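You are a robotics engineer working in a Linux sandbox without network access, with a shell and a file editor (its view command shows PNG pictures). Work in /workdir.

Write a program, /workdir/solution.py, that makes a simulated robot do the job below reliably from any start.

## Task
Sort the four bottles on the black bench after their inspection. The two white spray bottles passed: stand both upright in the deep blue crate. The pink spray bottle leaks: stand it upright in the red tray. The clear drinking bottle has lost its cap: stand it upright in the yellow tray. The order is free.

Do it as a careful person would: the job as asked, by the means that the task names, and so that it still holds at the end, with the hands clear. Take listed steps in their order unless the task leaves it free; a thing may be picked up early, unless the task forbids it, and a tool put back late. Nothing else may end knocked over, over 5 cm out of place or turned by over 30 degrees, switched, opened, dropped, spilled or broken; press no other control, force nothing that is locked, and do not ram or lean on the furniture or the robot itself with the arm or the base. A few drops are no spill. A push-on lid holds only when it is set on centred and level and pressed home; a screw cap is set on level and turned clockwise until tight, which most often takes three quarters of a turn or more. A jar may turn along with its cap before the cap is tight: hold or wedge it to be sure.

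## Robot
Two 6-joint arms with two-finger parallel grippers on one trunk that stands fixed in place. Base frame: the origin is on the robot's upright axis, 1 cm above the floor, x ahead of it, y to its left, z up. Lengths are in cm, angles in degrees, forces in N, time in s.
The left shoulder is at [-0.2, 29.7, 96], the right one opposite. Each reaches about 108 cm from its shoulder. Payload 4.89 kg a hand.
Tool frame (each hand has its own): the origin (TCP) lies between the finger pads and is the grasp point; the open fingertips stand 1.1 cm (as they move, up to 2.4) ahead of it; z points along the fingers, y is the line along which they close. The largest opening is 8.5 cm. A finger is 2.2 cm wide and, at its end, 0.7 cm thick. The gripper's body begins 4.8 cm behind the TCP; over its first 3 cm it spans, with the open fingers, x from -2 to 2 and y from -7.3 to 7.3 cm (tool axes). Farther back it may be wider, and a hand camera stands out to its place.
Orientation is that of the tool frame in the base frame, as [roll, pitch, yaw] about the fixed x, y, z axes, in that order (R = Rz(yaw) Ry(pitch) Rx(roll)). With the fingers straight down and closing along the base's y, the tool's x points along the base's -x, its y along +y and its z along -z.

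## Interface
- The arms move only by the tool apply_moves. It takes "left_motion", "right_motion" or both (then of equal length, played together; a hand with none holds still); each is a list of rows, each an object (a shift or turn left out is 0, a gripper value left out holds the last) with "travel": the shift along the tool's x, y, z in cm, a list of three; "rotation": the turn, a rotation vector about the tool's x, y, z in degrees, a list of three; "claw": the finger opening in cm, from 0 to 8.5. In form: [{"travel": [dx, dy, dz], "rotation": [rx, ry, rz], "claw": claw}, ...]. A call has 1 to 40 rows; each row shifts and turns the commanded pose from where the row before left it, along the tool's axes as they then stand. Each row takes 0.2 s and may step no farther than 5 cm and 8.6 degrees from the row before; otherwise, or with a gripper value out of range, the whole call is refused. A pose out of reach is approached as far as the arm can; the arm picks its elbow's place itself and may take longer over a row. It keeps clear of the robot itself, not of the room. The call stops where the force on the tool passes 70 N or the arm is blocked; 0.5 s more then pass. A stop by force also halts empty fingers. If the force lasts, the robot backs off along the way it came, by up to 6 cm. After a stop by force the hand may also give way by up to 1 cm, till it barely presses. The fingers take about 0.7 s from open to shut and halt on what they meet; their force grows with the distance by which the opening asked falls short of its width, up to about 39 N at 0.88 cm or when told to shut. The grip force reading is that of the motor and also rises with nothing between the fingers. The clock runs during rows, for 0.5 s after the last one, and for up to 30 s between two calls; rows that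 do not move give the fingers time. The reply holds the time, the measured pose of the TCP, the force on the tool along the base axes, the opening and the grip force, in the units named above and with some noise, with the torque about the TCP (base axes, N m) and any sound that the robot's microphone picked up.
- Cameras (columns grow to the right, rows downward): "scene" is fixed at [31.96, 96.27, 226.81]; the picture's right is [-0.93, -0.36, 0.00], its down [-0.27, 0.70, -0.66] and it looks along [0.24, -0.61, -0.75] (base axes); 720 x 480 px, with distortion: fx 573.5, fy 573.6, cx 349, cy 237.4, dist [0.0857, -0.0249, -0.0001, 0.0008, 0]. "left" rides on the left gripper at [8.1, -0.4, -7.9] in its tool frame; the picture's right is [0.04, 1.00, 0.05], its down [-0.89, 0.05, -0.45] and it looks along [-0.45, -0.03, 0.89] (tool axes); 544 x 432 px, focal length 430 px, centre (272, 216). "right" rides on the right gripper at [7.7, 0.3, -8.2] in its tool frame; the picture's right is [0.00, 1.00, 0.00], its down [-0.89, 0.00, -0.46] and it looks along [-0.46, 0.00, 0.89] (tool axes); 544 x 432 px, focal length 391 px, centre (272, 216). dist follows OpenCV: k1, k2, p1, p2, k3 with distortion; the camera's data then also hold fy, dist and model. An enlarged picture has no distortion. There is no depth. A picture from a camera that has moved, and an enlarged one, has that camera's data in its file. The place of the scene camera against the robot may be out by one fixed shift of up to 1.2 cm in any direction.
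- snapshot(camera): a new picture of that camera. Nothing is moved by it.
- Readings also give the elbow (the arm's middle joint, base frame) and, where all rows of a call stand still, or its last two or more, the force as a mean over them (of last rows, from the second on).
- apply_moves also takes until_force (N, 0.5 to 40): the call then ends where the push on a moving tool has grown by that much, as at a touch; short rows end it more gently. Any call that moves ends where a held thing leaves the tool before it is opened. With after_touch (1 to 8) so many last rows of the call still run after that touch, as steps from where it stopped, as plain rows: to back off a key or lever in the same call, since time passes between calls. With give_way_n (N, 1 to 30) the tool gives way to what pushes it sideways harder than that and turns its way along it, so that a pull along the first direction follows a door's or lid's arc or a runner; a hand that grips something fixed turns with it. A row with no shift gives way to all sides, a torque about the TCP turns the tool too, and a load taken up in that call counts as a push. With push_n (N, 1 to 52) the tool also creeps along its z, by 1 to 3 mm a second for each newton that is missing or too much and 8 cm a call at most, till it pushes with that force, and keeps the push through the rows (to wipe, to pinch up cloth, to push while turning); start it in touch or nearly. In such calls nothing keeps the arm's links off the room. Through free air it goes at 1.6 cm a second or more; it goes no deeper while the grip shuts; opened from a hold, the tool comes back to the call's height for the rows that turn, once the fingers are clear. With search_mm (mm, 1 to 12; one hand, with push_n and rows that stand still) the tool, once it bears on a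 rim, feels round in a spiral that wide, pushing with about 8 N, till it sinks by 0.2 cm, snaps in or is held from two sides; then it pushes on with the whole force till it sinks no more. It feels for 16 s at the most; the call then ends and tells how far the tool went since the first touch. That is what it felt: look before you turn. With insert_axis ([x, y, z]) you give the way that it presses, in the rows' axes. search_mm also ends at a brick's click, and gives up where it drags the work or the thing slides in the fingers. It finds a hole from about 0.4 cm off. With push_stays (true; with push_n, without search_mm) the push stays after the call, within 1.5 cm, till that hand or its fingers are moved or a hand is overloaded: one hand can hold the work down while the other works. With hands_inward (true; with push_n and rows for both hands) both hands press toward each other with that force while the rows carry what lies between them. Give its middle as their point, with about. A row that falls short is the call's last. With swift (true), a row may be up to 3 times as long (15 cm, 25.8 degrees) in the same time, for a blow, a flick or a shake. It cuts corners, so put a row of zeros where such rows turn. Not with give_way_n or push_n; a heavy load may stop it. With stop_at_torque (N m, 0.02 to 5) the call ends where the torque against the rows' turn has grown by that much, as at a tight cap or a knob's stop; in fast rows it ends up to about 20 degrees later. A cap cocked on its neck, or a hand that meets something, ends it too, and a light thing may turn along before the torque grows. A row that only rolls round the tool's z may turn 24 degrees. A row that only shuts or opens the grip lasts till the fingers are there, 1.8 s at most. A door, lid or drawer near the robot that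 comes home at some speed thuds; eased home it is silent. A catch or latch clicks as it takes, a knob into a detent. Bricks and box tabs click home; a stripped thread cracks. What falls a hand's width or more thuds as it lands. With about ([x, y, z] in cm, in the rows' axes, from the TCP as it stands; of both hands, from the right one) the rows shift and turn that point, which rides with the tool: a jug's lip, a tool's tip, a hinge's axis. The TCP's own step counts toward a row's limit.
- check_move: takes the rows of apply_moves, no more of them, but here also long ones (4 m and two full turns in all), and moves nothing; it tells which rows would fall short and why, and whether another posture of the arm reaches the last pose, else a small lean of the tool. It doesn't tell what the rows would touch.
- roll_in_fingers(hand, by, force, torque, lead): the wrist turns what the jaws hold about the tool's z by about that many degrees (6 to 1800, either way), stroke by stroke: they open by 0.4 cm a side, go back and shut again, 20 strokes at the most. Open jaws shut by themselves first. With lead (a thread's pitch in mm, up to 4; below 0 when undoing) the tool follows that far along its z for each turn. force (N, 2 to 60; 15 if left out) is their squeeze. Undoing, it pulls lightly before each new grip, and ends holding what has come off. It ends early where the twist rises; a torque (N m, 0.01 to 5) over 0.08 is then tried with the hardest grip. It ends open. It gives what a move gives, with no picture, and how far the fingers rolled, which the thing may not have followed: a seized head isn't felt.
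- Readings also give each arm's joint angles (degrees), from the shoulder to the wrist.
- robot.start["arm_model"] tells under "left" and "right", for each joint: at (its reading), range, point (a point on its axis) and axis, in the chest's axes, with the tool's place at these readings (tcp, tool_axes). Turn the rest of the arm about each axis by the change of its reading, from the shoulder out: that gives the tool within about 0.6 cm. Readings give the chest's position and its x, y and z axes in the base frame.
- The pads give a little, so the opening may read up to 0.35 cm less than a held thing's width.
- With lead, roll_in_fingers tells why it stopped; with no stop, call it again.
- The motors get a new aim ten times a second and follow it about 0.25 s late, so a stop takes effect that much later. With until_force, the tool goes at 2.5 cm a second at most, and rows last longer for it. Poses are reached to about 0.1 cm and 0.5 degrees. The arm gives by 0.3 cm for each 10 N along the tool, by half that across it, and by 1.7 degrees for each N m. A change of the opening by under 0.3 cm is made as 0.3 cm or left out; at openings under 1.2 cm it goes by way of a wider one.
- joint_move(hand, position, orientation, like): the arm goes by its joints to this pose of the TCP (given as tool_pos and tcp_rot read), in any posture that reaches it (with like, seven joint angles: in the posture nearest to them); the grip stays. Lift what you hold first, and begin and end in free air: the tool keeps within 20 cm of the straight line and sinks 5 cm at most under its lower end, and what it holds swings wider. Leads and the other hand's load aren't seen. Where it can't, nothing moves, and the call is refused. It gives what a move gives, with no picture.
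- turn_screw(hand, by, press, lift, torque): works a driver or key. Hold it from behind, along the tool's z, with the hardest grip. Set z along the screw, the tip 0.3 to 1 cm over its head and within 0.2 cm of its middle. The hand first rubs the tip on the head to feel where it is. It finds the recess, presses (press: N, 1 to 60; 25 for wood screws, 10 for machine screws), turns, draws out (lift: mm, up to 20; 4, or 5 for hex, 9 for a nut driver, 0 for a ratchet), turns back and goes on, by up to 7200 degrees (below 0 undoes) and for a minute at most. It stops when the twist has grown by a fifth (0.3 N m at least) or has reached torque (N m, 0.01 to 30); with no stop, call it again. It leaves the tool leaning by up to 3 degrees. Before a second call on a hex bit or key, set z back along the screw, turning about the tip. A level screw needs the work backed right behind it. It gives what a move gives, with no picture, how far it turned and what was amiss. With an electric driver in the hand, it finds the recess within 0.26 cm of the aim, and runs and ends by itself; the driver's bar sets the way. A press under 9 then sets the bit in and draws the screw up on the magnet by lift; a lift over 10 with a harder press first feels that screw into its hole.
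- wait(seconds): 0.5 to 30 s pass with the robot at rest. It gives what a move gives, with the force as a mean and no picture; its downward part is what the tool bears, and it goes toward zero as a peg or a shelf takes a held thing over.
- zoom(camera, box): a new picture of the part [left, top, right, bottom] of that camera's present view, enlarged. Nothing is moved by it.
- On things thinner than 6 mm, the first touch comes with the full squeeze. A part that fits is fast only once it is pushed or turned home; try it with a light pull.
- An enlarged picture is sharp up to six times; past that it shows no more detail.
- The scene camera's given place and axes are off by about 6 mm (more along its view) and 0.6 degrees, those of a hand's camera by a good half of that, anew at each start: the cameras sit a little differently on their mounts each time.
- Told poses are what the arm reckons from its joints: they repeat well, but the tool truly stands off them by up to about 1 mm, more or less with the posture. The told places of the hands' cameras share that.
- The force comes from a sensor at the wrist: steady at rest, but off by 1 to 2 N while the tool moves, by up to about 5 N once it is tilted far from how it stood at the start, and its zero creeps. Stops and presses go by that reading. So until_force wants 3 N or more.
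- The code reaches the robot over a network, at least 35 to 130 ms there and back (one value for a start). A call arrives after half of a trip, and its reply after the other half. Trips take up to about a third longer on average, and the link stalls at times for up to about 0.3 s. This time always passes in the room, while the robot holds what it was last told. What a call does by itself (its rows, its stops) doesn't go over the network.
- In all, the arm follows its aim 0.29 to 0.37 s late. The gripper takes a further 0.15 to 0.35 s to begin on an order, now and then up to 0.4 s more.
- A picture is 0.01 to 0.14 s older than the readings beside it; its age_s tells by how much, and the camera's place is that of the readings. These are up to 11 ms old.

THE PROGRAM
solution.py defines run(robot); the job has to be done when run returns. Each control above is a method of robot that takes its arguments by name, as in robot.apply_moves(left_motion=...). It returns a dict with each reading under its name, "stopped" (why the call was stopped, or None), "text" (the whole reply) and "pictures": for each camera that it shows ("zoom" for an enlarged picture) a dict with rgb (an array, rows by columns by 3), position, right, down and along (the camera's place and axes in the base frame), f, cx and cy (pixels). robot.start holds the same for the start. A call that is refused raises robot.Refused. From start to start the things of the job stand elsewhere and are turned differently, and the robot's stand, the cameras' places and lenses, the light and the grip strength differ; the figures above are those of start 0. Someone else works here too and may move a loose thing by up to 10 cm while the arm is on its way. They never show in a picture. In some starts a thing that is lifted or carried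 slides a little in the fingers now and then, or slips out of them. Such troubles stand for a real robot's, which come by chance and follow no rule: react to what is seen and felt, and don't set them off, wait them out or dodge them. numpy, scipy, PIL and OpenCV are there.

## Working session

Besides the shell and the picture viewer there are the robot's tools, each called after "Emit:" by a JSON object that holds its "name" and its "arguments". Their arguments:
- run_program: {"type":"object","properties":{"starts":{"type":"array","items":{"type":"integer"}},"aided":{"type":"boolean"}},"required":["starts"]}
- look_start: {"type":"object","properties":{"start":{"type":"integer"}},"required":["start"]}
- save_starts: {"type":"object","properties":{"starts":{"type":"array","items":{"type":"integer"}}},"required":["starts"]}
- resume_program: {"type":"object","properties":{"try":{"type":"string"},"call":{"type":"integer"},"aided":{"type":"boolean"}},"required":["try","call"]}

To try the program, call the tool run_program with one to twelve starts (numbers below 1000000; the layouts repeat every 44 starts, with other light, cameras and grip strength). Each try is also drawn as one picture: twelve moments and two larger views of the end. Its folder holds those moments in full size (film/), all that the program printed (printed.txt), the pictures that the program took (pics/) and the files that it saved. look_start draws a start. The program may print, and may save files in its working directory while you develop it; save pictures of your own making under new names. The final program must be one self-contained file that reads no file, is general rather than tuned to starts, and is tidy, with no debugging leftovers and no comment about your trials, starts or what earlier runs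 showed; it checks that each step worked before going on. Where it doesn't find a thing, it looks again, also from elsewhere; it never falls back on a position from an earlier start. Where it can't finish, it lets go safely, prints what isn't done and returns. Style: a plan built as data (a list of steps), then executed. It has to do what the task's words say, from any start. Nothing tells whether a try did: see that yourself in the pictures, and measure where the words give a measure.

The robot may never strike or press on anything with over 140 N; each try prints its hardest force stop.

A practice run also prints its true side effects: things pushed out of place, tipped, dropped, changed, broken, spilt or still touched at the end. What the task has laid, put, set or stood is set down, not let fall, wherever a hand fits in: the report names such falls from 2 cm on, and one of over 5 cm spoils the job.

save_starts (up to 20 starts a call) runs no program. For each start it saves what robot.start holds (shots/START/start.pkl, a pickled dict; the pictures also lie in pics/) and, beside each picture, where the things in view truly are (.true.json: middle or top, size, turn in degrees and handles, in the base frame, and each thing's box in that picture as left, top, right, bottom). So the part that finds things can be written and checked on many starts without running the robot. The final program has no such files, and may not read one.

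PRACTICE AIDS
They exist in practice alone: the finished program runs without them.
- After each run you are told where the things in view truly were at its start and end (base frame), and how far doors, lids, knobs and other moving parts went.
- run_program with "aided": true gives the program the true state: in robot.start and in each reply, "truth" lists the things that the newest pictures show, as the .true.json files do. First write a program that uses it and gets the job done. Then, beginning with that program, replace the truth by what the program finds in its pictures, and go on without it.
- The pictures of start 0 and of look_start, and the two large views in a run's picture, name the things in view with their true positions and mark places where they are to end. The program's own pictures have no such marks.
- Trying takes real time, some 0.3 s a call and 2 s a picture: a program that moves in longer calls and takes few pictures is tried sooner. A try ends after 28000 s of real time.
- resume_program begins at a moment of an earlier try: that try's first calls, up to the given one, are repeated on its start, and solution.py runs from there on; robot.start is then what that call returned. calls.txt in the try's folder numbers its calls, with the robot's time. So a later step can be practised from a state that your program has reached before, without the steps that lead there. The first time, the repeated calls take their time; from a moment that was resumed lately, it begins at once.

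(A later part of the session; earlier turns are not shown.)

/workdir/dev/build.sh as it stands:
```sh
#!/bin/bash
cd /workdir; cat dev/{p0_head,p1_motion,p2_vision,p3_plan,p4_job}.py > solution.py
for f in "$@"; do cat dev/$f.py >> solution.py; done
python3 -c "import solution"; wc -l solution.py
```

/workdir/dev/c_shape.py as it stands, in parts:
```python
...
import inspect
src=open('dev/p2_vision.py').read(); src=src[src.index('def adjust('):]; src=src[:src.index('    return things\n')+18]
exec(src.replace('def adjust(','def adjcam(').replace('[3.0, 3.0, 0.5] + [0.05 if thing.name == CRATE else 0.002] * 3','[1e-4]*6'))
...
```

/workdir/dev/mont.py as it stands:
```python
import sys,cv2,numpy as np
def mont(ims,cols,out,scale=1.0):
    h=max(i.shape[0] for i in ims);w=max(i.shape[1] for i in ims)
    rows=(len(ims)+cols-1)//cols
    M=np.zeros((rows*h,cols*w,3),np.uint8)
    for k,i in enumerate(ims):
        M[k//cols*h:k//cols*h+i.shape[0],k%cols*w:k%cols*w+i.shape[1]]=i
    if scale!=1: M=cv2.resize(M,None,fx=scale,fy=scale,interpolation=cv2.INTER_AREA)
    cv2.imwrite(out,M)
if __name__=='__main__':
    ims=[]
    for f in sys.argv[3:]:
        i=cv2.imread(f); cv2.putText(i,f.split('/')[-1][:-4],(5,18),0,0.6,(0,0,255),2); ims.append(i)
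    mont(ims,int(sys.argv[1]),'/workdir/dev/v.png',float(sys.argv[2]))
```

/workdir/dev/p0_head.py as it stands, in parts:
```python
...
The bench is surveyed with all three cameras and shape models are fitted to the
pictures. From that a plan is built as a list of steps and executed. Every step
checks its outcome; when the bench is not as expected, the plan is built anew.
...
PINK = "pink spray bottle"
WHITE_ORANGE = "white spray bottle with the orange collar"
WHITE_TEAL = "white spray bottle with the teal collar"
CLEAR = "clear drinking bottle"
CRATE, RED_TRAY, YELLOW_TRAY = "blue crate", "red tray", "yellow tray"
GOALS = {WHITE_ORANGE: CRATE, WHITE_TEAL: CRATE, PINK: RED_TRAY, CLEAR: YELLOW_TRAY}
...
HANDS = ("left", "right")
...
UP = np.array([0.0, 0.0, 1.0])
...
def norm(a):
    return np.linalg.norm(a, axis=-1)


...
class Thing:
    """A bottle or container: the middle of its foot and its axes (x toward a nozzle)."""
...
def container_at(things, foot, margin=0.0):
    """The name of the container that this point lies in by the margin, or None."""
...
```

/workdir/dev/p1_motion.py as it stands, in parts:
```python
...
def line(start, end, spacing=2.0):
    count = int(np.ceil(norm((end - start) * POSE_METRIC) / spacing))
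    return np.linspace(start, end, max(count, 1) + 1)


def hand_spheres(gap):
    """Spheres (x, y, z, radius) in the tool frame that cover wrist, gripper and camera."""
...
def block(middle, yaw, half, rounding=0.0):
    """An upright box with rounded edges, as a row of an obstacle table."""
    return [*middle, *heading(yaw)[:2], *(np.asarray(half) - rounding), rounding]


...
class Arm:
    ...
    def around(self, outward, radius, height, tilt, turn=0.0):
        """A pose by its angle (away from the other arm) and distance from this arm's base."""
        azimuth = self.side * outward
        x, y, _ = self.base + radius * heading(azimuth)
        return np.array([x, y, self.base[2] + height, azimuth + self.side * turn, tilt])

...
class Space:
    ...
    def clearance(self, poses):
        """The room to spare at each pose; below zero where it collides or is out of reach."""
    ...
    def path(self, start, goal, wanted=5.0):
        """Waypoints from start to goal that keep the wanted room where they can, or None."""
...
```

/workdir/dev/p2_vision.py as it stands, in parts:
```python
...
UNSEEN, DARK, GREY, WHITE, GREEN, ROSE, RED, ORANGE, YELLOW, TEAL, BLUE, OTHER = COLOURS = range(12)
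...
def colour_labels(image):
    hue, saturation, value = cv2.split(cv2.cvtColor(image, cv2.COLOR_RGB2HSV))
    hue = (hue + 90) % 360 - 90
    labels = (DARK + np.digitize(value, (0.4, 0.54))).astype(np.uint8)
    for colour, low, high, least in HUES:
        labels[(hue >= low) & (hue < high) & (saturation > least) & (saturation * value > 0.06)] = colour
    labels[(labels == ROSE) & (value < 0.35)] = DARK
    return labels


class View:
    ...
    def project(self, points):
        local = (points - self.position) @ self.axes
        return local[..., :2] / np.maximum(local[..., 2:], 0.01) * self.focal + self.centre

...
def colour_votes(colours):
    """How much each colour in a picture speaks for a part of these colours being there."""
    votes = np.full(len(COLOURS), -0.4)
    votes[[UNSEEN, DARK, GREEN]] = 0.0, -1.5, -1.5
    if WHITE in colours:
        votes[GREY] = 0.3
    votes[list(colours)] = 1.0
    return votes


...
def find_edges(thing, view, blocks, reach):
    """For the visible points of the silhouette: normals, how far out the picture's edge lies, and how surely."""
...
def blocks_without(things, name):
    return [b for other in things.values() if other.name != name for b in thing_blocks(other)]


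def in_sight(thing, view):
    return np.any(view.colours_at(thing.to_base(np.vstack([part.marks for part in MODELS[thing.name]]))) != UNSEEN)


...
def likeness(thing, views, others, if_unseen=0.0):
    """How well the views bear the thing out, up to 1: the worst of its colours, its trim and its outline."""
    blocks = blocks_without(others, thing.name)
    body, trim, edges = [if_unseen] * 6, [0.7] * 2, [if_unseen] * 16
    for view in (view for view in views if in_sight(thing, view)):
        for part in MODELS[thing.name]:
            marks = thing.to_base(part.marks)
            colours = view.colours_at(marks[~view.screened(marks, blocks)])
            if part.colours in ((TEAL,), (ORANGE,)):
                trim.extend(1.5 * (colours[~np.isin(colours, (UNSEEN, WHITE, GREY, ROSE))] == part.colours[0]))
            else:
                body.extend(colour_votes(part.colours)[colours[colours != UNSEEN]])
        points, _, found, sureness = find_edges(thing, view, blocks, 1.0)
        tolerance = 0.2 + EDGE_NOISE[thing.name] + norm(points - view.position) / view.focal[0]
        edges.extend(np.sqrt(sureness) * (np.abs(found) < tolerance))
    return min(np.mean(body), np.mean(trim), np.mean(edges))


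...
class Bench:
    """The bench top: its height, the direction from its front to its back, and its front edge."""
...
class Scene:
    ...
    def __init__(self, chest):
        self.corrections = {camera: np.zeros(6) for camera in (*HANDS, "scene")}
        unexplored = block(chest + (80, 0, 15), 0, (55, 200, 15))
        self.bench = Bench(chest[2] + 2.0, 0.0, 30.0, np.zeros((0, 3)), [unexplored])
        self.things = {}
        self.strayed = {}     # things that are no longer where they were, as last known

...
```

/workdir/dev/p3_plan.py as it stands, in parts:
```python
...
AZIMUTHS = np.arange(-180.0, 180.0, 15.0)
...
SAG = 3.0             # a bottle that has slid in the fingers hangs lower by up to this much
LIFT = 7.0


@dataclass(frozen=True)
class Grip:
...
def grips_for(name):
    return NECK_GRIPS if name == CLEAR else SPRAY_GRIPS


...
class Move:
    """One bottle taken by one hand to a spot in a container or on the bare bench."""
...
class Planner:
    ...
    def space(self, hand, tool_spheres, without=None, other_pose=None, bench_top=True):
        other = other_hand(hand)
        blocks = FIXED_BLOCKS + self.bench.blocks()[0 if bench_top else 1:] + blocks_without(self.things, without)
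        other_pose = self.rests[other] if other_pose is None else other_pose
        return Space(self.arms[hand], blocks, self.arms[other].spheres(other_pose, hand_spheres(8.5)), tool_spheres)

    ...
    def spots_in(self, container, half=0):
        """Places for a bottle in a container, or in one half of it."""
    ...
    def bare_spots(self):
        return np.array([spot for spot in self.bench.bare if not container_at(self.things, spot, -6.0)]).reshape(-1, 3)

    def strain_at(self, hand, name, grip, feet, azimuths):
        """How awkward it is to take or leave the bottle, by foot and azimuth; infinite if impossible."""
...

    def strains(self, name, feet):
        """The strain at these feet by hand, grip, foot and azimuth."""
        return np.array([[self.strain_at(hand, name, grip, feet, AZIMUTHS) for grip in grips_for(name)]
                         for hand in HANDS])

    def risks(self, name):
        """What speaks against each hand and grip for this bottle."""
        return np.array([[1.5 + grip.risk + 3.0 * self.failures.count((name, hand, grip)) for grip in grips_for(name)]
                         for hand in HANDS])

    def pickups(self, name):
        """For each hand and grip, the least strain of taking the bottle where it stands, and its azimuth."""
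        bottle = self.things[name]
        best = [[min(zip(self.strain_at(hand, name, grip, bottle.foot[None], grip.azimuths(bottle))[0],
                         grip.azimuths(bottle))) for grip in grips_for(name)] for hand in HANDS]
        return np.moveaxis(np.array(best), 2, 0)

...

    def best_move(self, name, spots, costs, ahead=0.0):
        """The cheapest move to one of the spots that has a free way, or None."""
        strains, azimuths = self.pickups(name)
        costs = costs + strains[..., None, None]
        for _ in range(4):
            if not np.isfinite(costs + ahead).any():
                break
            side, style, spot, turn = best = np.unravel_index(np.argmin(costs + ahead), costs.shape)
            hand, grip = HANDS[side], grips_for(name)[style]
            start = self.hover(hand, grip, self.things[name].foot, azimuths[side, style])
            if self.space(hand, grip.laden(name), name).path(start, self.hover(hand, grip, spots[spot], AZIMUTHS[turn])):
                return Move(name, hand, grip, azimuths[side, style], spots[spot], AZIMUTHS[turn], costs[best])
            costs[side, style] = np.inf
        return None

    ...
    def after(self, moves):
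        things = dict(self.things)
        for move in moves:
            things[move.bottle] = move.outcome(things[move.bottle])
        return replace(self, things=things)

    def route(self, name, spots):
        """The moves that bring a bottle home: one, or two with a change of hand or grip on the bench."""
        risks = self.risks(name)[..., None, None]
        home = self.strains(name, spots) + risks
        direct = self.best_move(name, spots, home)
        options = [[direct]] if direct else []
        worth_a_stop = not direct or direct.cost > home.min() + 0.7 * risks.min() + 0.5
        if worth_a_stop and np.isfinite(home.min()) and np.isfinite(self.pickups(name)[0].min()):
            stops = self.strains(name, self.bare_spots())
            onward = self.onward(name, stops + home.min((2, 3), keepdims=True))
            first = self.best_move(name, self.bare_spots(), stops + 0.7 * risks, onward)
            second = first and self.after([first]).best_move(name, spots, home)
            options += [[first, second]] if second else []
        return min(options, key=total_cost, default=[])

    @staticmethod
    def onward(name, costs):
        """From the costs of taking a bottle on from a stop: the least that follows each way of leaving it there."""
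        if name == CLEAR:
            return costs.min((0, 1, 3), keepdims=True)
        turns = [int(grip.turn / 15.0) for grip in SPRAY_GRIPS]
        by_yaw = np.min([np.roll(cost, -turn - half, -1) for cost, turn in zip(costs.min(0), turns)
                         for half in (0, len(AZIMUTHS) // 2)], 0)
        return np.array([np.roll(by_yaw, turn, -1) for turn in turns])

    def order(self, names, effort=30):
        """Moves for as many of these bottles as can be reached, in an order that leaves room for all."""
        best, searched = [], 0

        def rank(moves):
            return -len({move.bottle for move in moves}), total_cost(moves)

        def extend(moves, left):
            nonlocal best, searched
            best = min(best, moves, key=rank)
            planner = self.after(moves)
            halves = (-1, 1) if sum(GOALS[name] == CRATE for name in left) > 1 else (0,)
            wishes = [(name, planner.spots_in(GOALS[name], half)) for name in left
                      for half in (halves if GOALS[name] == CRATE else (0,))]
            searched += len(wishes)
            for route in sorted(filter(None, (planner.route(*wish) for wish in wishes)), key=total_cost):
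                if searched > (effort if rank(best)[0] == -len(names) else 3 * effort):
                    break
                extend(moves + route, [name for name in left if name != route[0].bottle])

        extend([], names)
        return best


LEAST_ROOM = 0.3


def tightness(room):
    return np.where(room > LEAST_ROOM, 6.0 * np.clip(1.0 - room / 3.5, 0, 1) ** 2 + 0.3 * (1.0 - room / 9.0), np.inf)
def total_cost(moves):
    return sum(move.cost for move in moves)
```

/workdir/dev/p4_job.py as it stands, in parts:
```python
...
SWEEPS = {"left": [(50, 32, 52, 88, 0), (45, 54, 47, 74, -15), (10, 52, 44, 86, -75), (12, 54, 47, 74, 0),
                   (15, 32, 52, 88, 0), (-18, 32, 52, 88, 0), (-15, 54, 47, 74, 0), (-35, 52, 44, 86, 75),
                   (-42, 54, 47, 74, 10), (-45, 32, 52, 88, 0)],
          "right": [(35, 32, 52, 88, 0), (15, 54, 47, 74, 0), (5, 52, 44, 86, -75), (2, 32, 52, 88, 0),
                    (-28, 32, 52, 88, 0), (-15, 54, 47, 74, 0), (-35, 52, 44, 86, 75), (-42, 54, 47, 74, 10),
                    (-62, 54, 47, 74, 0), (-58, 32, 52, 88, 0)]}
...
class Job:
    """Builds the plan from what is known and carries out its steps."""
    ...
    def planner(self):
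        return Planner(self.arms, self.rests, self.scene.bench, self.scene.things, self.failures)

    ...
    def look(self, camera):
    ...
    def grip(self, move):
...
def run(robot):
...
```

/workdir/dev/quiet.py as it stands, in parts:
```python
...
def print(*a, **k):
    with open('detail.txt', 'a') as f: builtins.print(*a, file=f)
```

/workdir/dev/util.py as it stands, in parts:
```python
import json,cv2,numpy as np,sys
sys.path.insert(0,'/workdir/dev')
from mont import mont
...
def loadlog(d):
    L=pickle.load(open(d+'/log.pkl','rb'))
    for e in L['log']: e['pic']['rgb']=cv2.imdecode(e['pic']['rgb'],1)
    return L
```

```bash
cd /workdir && cat > dev/vlib.py <<'E'
import sys,time; sys.path.insert(0,'/workdir/dev')
from util import *
_src=''.join(open('/workdir/dev/%s.py'%_f).read() for _f in ('p0_head','p1_motion','p2_vision','p3_plan','p4_job','truth'))
_src=_src.replace("    return min(np.mean(body), np.mean(trim), np.mean(edges))","    likeness.last=[(round(float(np.mean(k)),2),len(k)) for k in (body,trim,edges)]\n    return min(np.mean(body), np.mean(trim), np.mean(edges))")
exec(_src)
np.set_printoptions(precision=2,suppress=True,linewidth=200)
SHORT={PINK:'pink',WHITE_ORANGE:'w-or',WHITE_TEAL:'w-tl',CLEAR:'clear',CRATE:'crate',RED_TRAY:'red',YELLOW_TRAY:'yel'}
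class Fake:
    Refused=KeyboardInterrupt
    def __init__(s,L): s.start=L['start']
    def snapshot(s,camera): return {'pictures':{camera:s.e['pic']}}
def jobat(L,e):
    j=Job(Fake(L)); j.robot.e=e; j.readings=e['r']; j.scene.corrections={k:v.copy() for k,v in e['corr'].items()}
    j.scene.bench=Bench(**e['bench']); j.scene.things={n:Thing(**t) for n,t in e['belief'].items()}
    if e['held']:
        g=e['held'][2]; j.held=Move(e['held'][0],e['held'][1],min(grips_for(e['held'][0]),key=lambda k:abs(k.height-g['height'])+abs(k.tilt-g['tilt'])+abs(k.turn-g['turn'])),0,None,0,0)
    return j
def mkview(L,e,corr=None):
    j=jobat(L,e)
    if corr: j.scene.corrections=corr
    v=j.look(e['cam']); v.rgb=e['pic']['rgb']
    if 'dist' in e['pic']: v.rgb=cv2.undistort(v.rgb,np.vstack([np.column_stack([np.diag(v.focal), v.centre]), UP]),e['pic']['dist'])
    return v
PAL=np.array([(60,0,60),(30,30,30),(128,128,128),(255,255,255),(0,140,0),(255,150,200),(255,0,0),(255,128,0),(255,255,0),(0,200,200),(0,0,255),(150,100,50)],np.uint8)[:,::-1]
def draw(v,things,reach=1.0,s=1,lab=False,only=None,text=''):
    im=cv2.resize(np.ascontiguousarray(PAL[v.labels] if lab else v.rgb[:,:,::-1]),None,fx=s,fy=s,interpolation=cv2.INTER_NEAREST if lab else cv2.INTER_CUBIC)
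    for n,t in things.items():
        if not in_sight(t,v) or only not in(None,n): continue
        P,N,d,w=find_edges(t,v,blocks_without(things,n),reach)[:4]
        for p,q,ww in zip(v.project(P),v.project(P+N*d[:,None]),w):
            cv2.circle(im,tuple(((p+.5)*s).astype(int).tolist()),1,(255,0,255) if ww>0.3 else (0,0,255),-1)
            if ww>0.3: cv2.line(im,tuple(((p+.5)*s).astype(int).tolist()),tuple(((q+.5)*s).astype(int).tolist()),(255,255,0),1)
    cv2.putText(im,text,(5,18),0,.55,(255,255,0),2)
    return im
E
cat > dev/alarms.py <<'E'
exec(open('dev/vlib.py').read())
# lowest likeness values of believed things in non-survey pictures
thr=float(sys.argv[1]); out=[]
for d in sys.argv[2:]:
    L=loadlog(d); seen=set()
    for i,e in enumerate(L['log']):
        if e['tag'].startswith('view'): continue
        j=jobat(L,e); v=mkview(L,e)
        for n,t in j.scene.things.items():
            if e['held'] and e['held'][0]==n: continue
            l=likeness(t,[v],j.scene.things,1.0); key=(n,e['cam'],e['tag'])
            if l<thr and key not in seen: seen.add(key); out.append((l,d,i,n,e,likeness.last,v,j))
out.sort(key=lambda k:k[0]); ims=[]
for l,d,i,n,e,last,v,j in out[:25]: print(d[5:],i,SHORT[n],e['cam'],e['tag'],last)
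for l,d,i,n,e,last,v,j in out[:8]:
    s=440/v.rgb.shape[1]
    ims+=[draw(v,j.scene.things,s=s,only=n,text='%s %d %s'%(d[9:],i,SHORT[n])),draw(v,{},s=s,lab=True)]
if ims: mont(ims,4,'dev/v.png')
E
python3 dev/alarms.py 0.45 runs/010_start*; grep -v -E "^(plan|search)" runs/010_start7/detail.txt | cut -c1-120; grep plan runs/010_start*/detail.txt | head -5
```

```text
010_start0 30 yel right approach [(-0.02, 54), (0.7, 2), (0.65, 92)]
010_start0 72 w-tl scene confirm [(0.13, 42), (0.97, 3), (0.84, 75)]
010_start0 89 clear left inspect [(0.24, 35), (0.7, 2), (0.94, 59)]
010_start0 19 clear scene approach [(0.25, 40), (0.7, 2), (0.78, 84)]
010_start0 91 clear scene inspect [(0.25, 30), (0.7, 2), (0.7, 55)]
010_start7 39 yel scene carry [(0.35, 23), (0.7, 2), (1.0, 38)]
010_start0 24 w-tl left approach [(0.37, 32), (0.7, 2), (0.78, 66)]
010_start0 18 clear left approach [(0.38, 36), (0.7, 2), (0.89, 74)]
010_start0 37 pink right approach [(0.38, 16), (0.7, 2), (0.83, 65)]
010_start7 47 clear left inspect [(0.41, 40), (0.7, 2), (0.9, 72)]
010_start0 74 w-tl scene approach [(0.41, 60), (1.23, 6), (0.87, 98)]
010_start0 55 w-tl right approach [(0.42, 41), (1.34, 10), (0.96, 72)]
010_start0 76 w-tl scene carry [(0.42, 60), (1.23, 6), (0.87, 98)]
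010_start0 91 w-tl scene inspect [(0.43, 60), (1.23, 6), (0.85, 98)]
010_start0 29 clear scene confirm [(0.44, 40), (0.7, 2), (0.8, 82)]
survey () 53.9 cpu 5.4 missing []
w-tl left h19.5 turn90 tilt38 az -70>30 [51. 74. 99.] cost 2.0
   approach 95.1 pic 21 gap 4.72 F [0.5, 1.4, 0.2] off [ 4.   0.  -2.8] tilt 0 h 0.3
   grip 100.2 pic 21 gap 3.2 F [1.7, 1.8, 0.1] off [0.1 0.  0.2] tilt 0 h 0.3
   lift 102.9 pic 21 gap 3.2 F [1.0, 0.9, -8.4] off [0.  0.  0.2] tilt 0 h 7.3
   carry 110.7 pic 22 gap 3.2 F [0.7, 1.5, -6.0] off [-0.  -0.1  0.1] tilt 1 h 25.0
   set_down 121.6 pic 22 gap 3.16 F [0.7, 1.9, -4.4] off [-0.1 -0.   0.2] tilt 0 h 0.7
   release 125.9 pic 22 gap 4.72 F [1.1, 1.9, 1.8] off [ 7.9  0.1 -6. ] tilt 0 h 0.7
   confirm 125.9 pic 24 gap 4.72 F [1.1, 1.9, 1.8] 
pink left h19.1 turn90 tilt30 az 48>0 [103.  51.  99.] cost 3.8
   approach 132.3 pic 27 gap 4.72 F [0.6, 1.1, 2.0] off [ 4.4  0.1 -2.3] tilt 0 h 0.3
   grip 137.2 pic 27 gap 3.24 F [-0.2, 2.1, 3.4] off [-0.   0.   0.2] tilt 0 h 0.3
   lift 139.8 pic 27 gap 3.08 F [0.3, 1.0, -6.1] off [-0.1 -0.  -0. ] tilt 0 h 7.1
   carry 144.1 pic 28 gap 3.08 F [1.2, 2.6, -5.7] off [-0.  0.  0.] tilt 0 h 12.8
   set_down 150.2 pic 28 gap 3.08 F [1.1, 3.1, -3.8] off [-0.  -0.1 -0. ] tilt 0 h 0.7
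   release 154.5 pic 28 gap 4.76 F [1.2, 2.9, 2.0] off [ 8.7 -0.  -4.7] tilt 0 h 0.7
   confirm 154.5 pic 30 gap 4.76 F [1.2, 2.9, 2.0] 
clear left h19.8 turn0 tilt55 az 60>0 [61. 40. 99.] cost 4.9
   approach 161.4 pic 33 gap 7.05 F [0.1, 0.5, 1.2] off [ 2.7  0.1 -3.9] tilt 0 h 0.3
   grip 166.6 pic 33 gap 3.12 F [-0.2, 0.0, 1.4] off [-0.2 -0.   0.1] tilt 0 h 0.3
   lift 169.3 pic 33 gap 2.68 F [0.4, 0.5, -4.0] off [-0.2 -0.1 -0.6] tilt 0 h 6.6
   carry 174.6 pic 34 gap 2.68 F [1.0, 2.2, -3.8] off [-0.1  0.1 -0.6] tilt 1 h 12.2
   set_down 180.4 pic 34 gap 2.68 F [1.1, 2.1, -2.3] off [-0.1 -0.1 -0.6] tilt 1 h 0.7
   release 185.1 pic 34 gap 7.05 F [1.6, 1.8, 0.9] off [ 5.9 -0.1 -7.9] tilt 0 h 0.7
   confirm 185.1 pic 36 gap 7.05 F [1.6, 1.8, 0.9] 
w-or left h19.5 turn90 tilt46 az -3>-30 [49. 59. 99.] cost 4.3
   approach 192.0 pic 39 gap 4.72 F [1.1, 2.2, 1.9] off [ 3.5 -0.1 -3.4] tilt 0 h 0.3
   grip 197.5 pic 39 gap 3.24 F [-0.2, 2.9, 1.4] off [-0.  -0.1  0.1] tilt 0 h 0.3
   lift 200.2 pic 39 gap 3.24 F [1.4, 2.7, -6.6] off [ 0.  -0.1  0.2] tilt 0 h 7.3
   carry 207.9 pic 40 gap 3.24 F [1.7, 2.3, -6.7] off [ 0.  -0.   0.1] tilt 0 h 25.2
   carry 207.9 pic 41 gap 3.24 F [1.7, 2.3, -6.7] off [ 0.  -0.   0.1] tilt 0 h 25.2
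   set_down 219.1 pic 41 gap 3.24 F [1.0, 2.2, -5.4] off [ 0.  -0.   0.1] tilt 0 h 0.7
   release 223.4 pic 41 gap 4.68 F [1.7, 2.2, 0.6] off [ 7.  -0.2 -6.9] tilt 0 h 0.7
   confirm 223.4 pic 43 gap 4.68 F [1.7, 2.2, 0.6] 
runs/010_start0/detail.txt:plan () 0.0 cpu 0.0 missing ['pink', 'w-or', 'w-tl', 'clear', 'crate', 'red', 'yel']
runs/010_start0/detail.txt:plan () 54.4 cpu 47.4 missing []
runs/010_start0/detail.txt:plan () 93.8 cpu 0.0 missing ['clear']
runs/010_start0/detail.txt:plan () 110.6 cpu 46.5 missing []
runs/010_start0/detail.txt:plan () 194.3 cpu 0.0 missing ['yel']
```

View /workdir/dev/v.png

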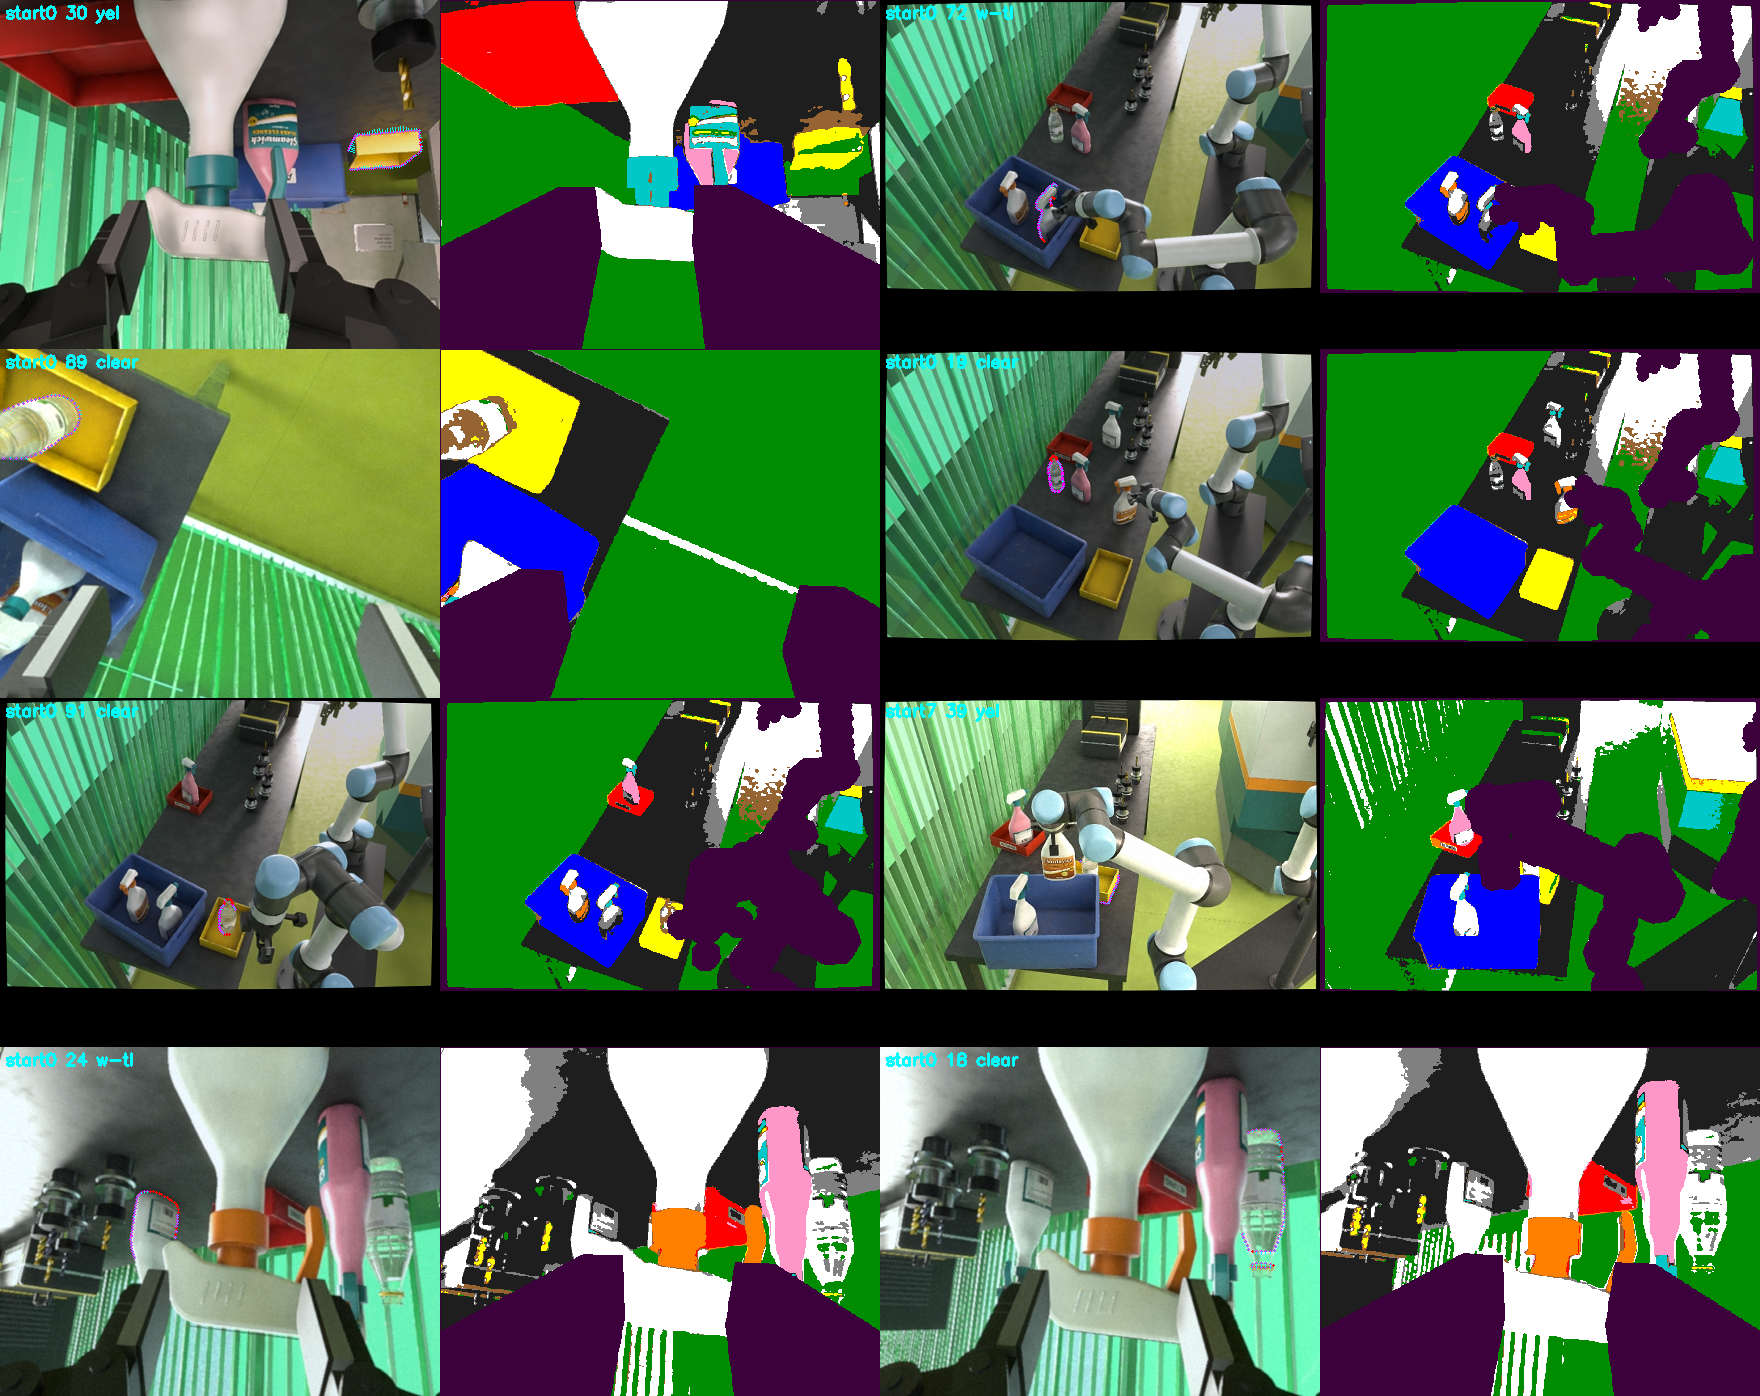

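```bash
cd /workdir && python3 - <<'E'
s=open('dev/p2_vision.py').read()
s=s.replace("    return min(np.mean(body), np.mean(trim), np.mean(edges))","    return min(0.5 + 0.5 * np.mean(body), np.mean(trim), np.mean(edges))")
s=s.replace("votes[[UNSEEN, DARK, GREEN]] = 0.0, -1.5, -1.5","votes[[UNSEEN, OTHER, DARK, GREEN]] = 0.0, 0.0, -1.5, -1.5")
s=s.replace("    labels[(labels == ROSE) & (value < 0.35)] = DARK\n","    labels[(labels == ROSE) & (value < 0.35)] = DARK\n    labels[(labels == GREEN) & (value > 0.92) & (hue < 65)] = YELLOW\n")
open('dev/p2_vision.py','w').write(s)
s=open('dev/vlib.py').read()
s=s.replace('''"    return min(np.mean(body), np.mean(trim), np.mean(edges))","''','''"    return min(0.5 + 0.5 * np.mean(body)","''').replace('''\\n    return min(np.mean(body), np.mean(trim), np.mean(edges))")''','''\\n    return min(0.5 + 0.5 * np.mean(body)")''')
open('dev/vlib.py','w').write(s)
E
echo "SURVEY_ONLY=True" > dev/so.py
cat > /tmp/a.py <<'E'
exec(open('dev/vlib.py').read())
import cProfile,pstats
L=loadlog('runs/010_start0'); e=[e for e in L['log'] if e['tag']=='approach'][0]
print([e['cam'][0] for e in L['log'][:22]])
j=jobat(L,e); print(len(j.scene.bench.bare),len(j.scene.bench.clutter))
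for h in HANDS: print([round(float(Job(Fake(L)).planner().space(h,hand_spheres(8.5)).clearance(j.arms[h].around(*p))),1) for p in SWEEPS[h]])
cProfile.run('ms=j.planner().order(list(GOALS))','/tmp/p'); pstats.Stats('/tmp/p').sort_stats('cumtime').print_stats(16)
for m in ms: print(SHORT[m.bottle],m.hand,m.grip,m.spot,m.cost)
E
python3 /tmp/a.py | grep -v '^$' | cut -c1-150
```

```text
['l', 'l', 'l', 'l', 'l', 'l', 'l', 's', 'r', 'r', 'r', 'r', 'r', 'r', 'r', 'r', 'r', 's', 'l', 's', 'l', 'r']
145 9
[0.4, -0.9, -1.3, 2.5, 5.3, 7.9, 7.8, 6.6, 7.8, 7.9]
[2.0, 2.0, -0.7, 7.9, 7.9, 7.8, 6.6, 7.8, 2.4, 2.7]
Mon Jan  4 18:59:08 2027    /tmp/p
         17500708 function calls (17314501 primitive calls) in 66.589 seconds
   Ordered by: cumulative time
   List reduced from 287 to 16 due to restriction <16>
   ncalls  tottime  percall  cumtime  percall filename:lineno(function)
        1    0.000    0.000   66.599   66.599 {built-in method builtins.exec}
        1    0.000    0.000   66.599   66.599 <string>:1(<module>)
        1    0.000    0.000   66.599   66.599 <string>:1083(order)
     25/1    0.000    0.000   66.599   66.599 <string>:1090(extend)
186150/25    0.111    0.000   66.593    2.664 {built-in method builtins.sorted}
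       56    0.000    0.000   66.593    1.189 <string>:1098(<genexpr>)
       31    0.006    0.000   66.592    2.148 <string>:1058(route)
     1588    0.396    0.000   59.112    0.037 <string>:991(strain_at)
    12267    1.331    0.000   56.178    0.005 <string>:302(clearance)
       41    0.017    0.000   48.517    1.183 <string>:1007(strains)
     8767   16.367    0.002   24.109    0.003 <string>:203(block_distance)
    17534   14.351    0.001   18.140    0.001 <string>:213(sphere_gap)
       51    0.005    0.000   16.124    0.316 <string>:1027(best_move)
    15484    4.916    0.000   14.881    0.001 <string>:253(solve)
       61    0.035    0.001   10.678    0.175 <string>:1017(pickups)
       41    0.018    0.000    7.138    0.174 <string>:317(path)
w-or left Grip(height=19.5, turn=90.0, tilt=38.0, opening=4.7, risk=0.0) [87.28 36.93 97.37] 1.6414234688034504
w-tl right Grip(height=19.5, turn=90.0, tilt=38.0, opening=4.7, risk=0.0) [55.    0.   96.97] 1.6184025578025005
w-tl left Grip(height=19.5, turn=90.0, tilt=46.0, opening=4.7, risk=0.1) [71.2  39.83 97.37] 2.3009747727577157
pink right Grip(height=19.1, turn=90.0, tilt=30.0, opening=4.7, risk=0.1) [ 95.14 -33.72  97.37] 2.5829305580758026
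clear right Grip(height=19.8, turn=0.0, tilt=45.0, opening=7.0, risk=3.0) [50.84 31.6  97.37] 4.68516660101912
```

```bash
cd /workdir && python3 - <<'E'
s=open('dev/p3_plan.py').read()
s=s.replace('''        return np.array([spot for spot in self.bench.bare if not container_at(self.things, spot, -6.0)]).reshape(-1, 3)
''','''        """The places on the bare bench that lie most handy for both arms."""
        spots = [spot for spot in self.bench.bare if not container_at(self.things, spot, -6.0)]
        spots.sort(key=lambda spot: sum((norm(spot - arm.base) - 65.0) ** 2 for arm in self.arms.values()))
        return np.array(spots[:45]).reshape(-1, 3)
''')
s=s.replace('''    def strains(self, name, feet):
        """The strain at these feet by hand, grip, foot and azimuth."""
        return np.array([[self.strain_at(hand, name, grip, feet, AZIMUTHS) for grip in grips_for(name)]
                         for hand in HANDS])
''','''    def strains(self, name, feet, wanted):
        """The strain at these feet by hand, grip, foot and azimuth, for the wanted pairs of hand and grip."""
        result = np.full(wanted.shape + (len(feet), len(AZIMUTHS)), np.inf)
        for side, style in np.argwhere(wanted):
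            result[side, style] = self.strain_at(HANDS[side], name, grips_for(name)[style], feet, AZIMUTHS)
        return result
''')
s=s.replace('''    def best_move(self, name, spots, costs, ahead=0.0):
        """The cheapest move to one of the spots that has a free way, or None."""
        strains, azimuths = self.pickups(name)
''','''    def best_move(self, name, pickups, spots, costs, ahead=0.0):
        """The cheapest move to one of the spots that has a free way, or None."""
        strains, azimuths = pickups
''')
a=s.index('        risks = self.risks(name)[..., None, None]'); b=s.index('    @staticmethod\n    def onward')
s=s[:a]+'''        pickups, risks = self.pickups(name), self.risks(name)
        if not np.isfinite(pickups[0]).any():
            return []
        home = self.strains(name, spots, np.isfinite(risks)) + risks[..., None, None]
        direct = self.best_move(name, pickups, spots, home)
        options = [[direct]] if direct else []
        giving, taking = pickups[0] + STOP_RISK * risks, home.min((2, 3))
        if giving.min() + taking.min() + 0.5 < (direct.cost if direct else np.inf):
            bare = self.bare_spots()
            stops = self.strains(name, bare, best_few(giving) | best_few(taking))
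            first = self.best_move(name, pickups, bare, stops + STOP_RISK * risks[..., None, None],
                                   self.onward(name, stops + taking[..., None, None]))
            if first:
                then = self.after([first])
                options.append([first, then.best_move(name, then.pickups(name), spots, home)])
        return min(filter(all, options), key=total_cost, default=[])

'''+s[b:]
a=s.index('    def order(self'); b=s.index('LEAST_ROOM = 0.3')
s=s[:a]+'''    def order(self, names):
        """Moves for as many of these bottles as can be reached, in an order that leaves room for all."""
        best, cheapest, searched = [], {}, 0

        def rank(moves):
            return -len({move.bottle for move in moves}), total_cost(moves)

        def good_enough():
            if rank(best)[0] > -len(names):
                return searched > 90
            return searched > 40 or total_cost(best) < sum(cheapest.values()) + 2.0

        def extend(moves, left):
            nonlocal best, searched
            best = min(best, moves, key=rank)
            planner = self.after(moves)
            halves = (-1, 1) if sum(GOALS[name] == CRATE for name in left) > 1 else (0,)
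            routes = [planner.route(name, planner.spots_in(GOALS[name], half)) for name in left
                      for half in (halves if GOALS[name] == CRATE else (0,))]
            searched += len(routes)
            routes = sorted(filter(None, routes), key=total_cost)
            for route in routes:
                cheapest[route[0].bottle] = min(total_cost(route), cheapest.get(route[0].bottle, 6.0))
            for route in routes:
                if not good_enough():
                    extend(moves + route, [name for name in left if name != route[0].bottle])

        extend([], names)
        return best


def best_few(costs):
    """Marks the three cheapest grips of each hand."""
    return np.isfinite(costs) & (costs <= np.sort(costs)[:, 2:3])


'''+s[b+len('LEAST_ROOM = 0.3\n\n\n'):]
s=s.replace("LIFT = 7.0\n","LIFT = 7.0\nLEAST_ROOM = 0.3\nSTOP_RISK = 0.7       # a move to the bare bench risks less than one over a rim\n")
open('dev/p3_plan.py','w').write(s)
s=open('dev/p2_vision.py').read()
s=s.replace("block(chest + (80, 0, 15), 0, (55, 200, 15))","block(chest + (85, 0, 15), 0, (50, 200, 15))")
open('dev/p2_vision.py','w').write(s)
E
python3 /tmp/a.py | grep -v '^$' | cut -c1-150 | sed -n '3,4p;10p;14,22p;26,40p'
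```

```text
[7.9, 8.3, 6.8, 10.6, 7.9, 7.9, 9.2, 6.6, 7.8, 7.9]
[7.9, 10.6, 6.8, 7.9, 7.9, 9.3, 6.6, 7.8, 2.4, 2.7]
        1    0.000    0.000   11.003   11.003 {built-in method builtins.exec}
       12    0.001    0.000   11.001    0.917 <string>:1065(route)
     3886    0.274    0.000    8.421    0.002 <string>:302(clearance)
      456    0.063    0.000    8.026    0.018 <string>:996(strain_at)
       16    0.007    0.000    5.555    0.347 <string>:1012(strains)
     4814    1.096    0.000    3.600    0.001 <string>:253(solve)
       20    0.001    0.000    2.926    0.146 <string>:1034(best_move)
       16    0.006    0.000    2.882    0.180 <string>:317(path)
     2940    1.849    0.001    2.861    0.001 <string>:203(block_distance)
       16    0.005    0.000    2.491    0.156 <string>:1024(pickups)
w-or left Grip(height=19.5, turn=90.0, tilt=38.0, opening=4.7, risk=0.0) [87.28 36.93 97.37] 1.6414234688034504
pink right Grip(height=19.5, turn=90.0, tilt=38.0, opening=4.7, risk=0.0) [ 93.15 -33.49  97.37] 3.312122110990577
w-tl right Grip(height=19.5, turn=90.0, tilt=38.0, opening=4.7, risk=0.0) [55.    0.   96.97] 1.6184025578025005
w-tl left Grip(height=19.5, turn=90.0, tilt=46.0, opening=4.7, risk=0.1) [71.2  39.83 97.37] 2.3009747727577157
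clear right Grip(height=19.8, turn=0.0, tilt=45.0, opening=7.0, risk=3.0) [50.84 31.6  97.37] 4.68516660101912
```

```bash
cd /workdir && dev/build.sh hook
```

```text
1502 solution.py
```

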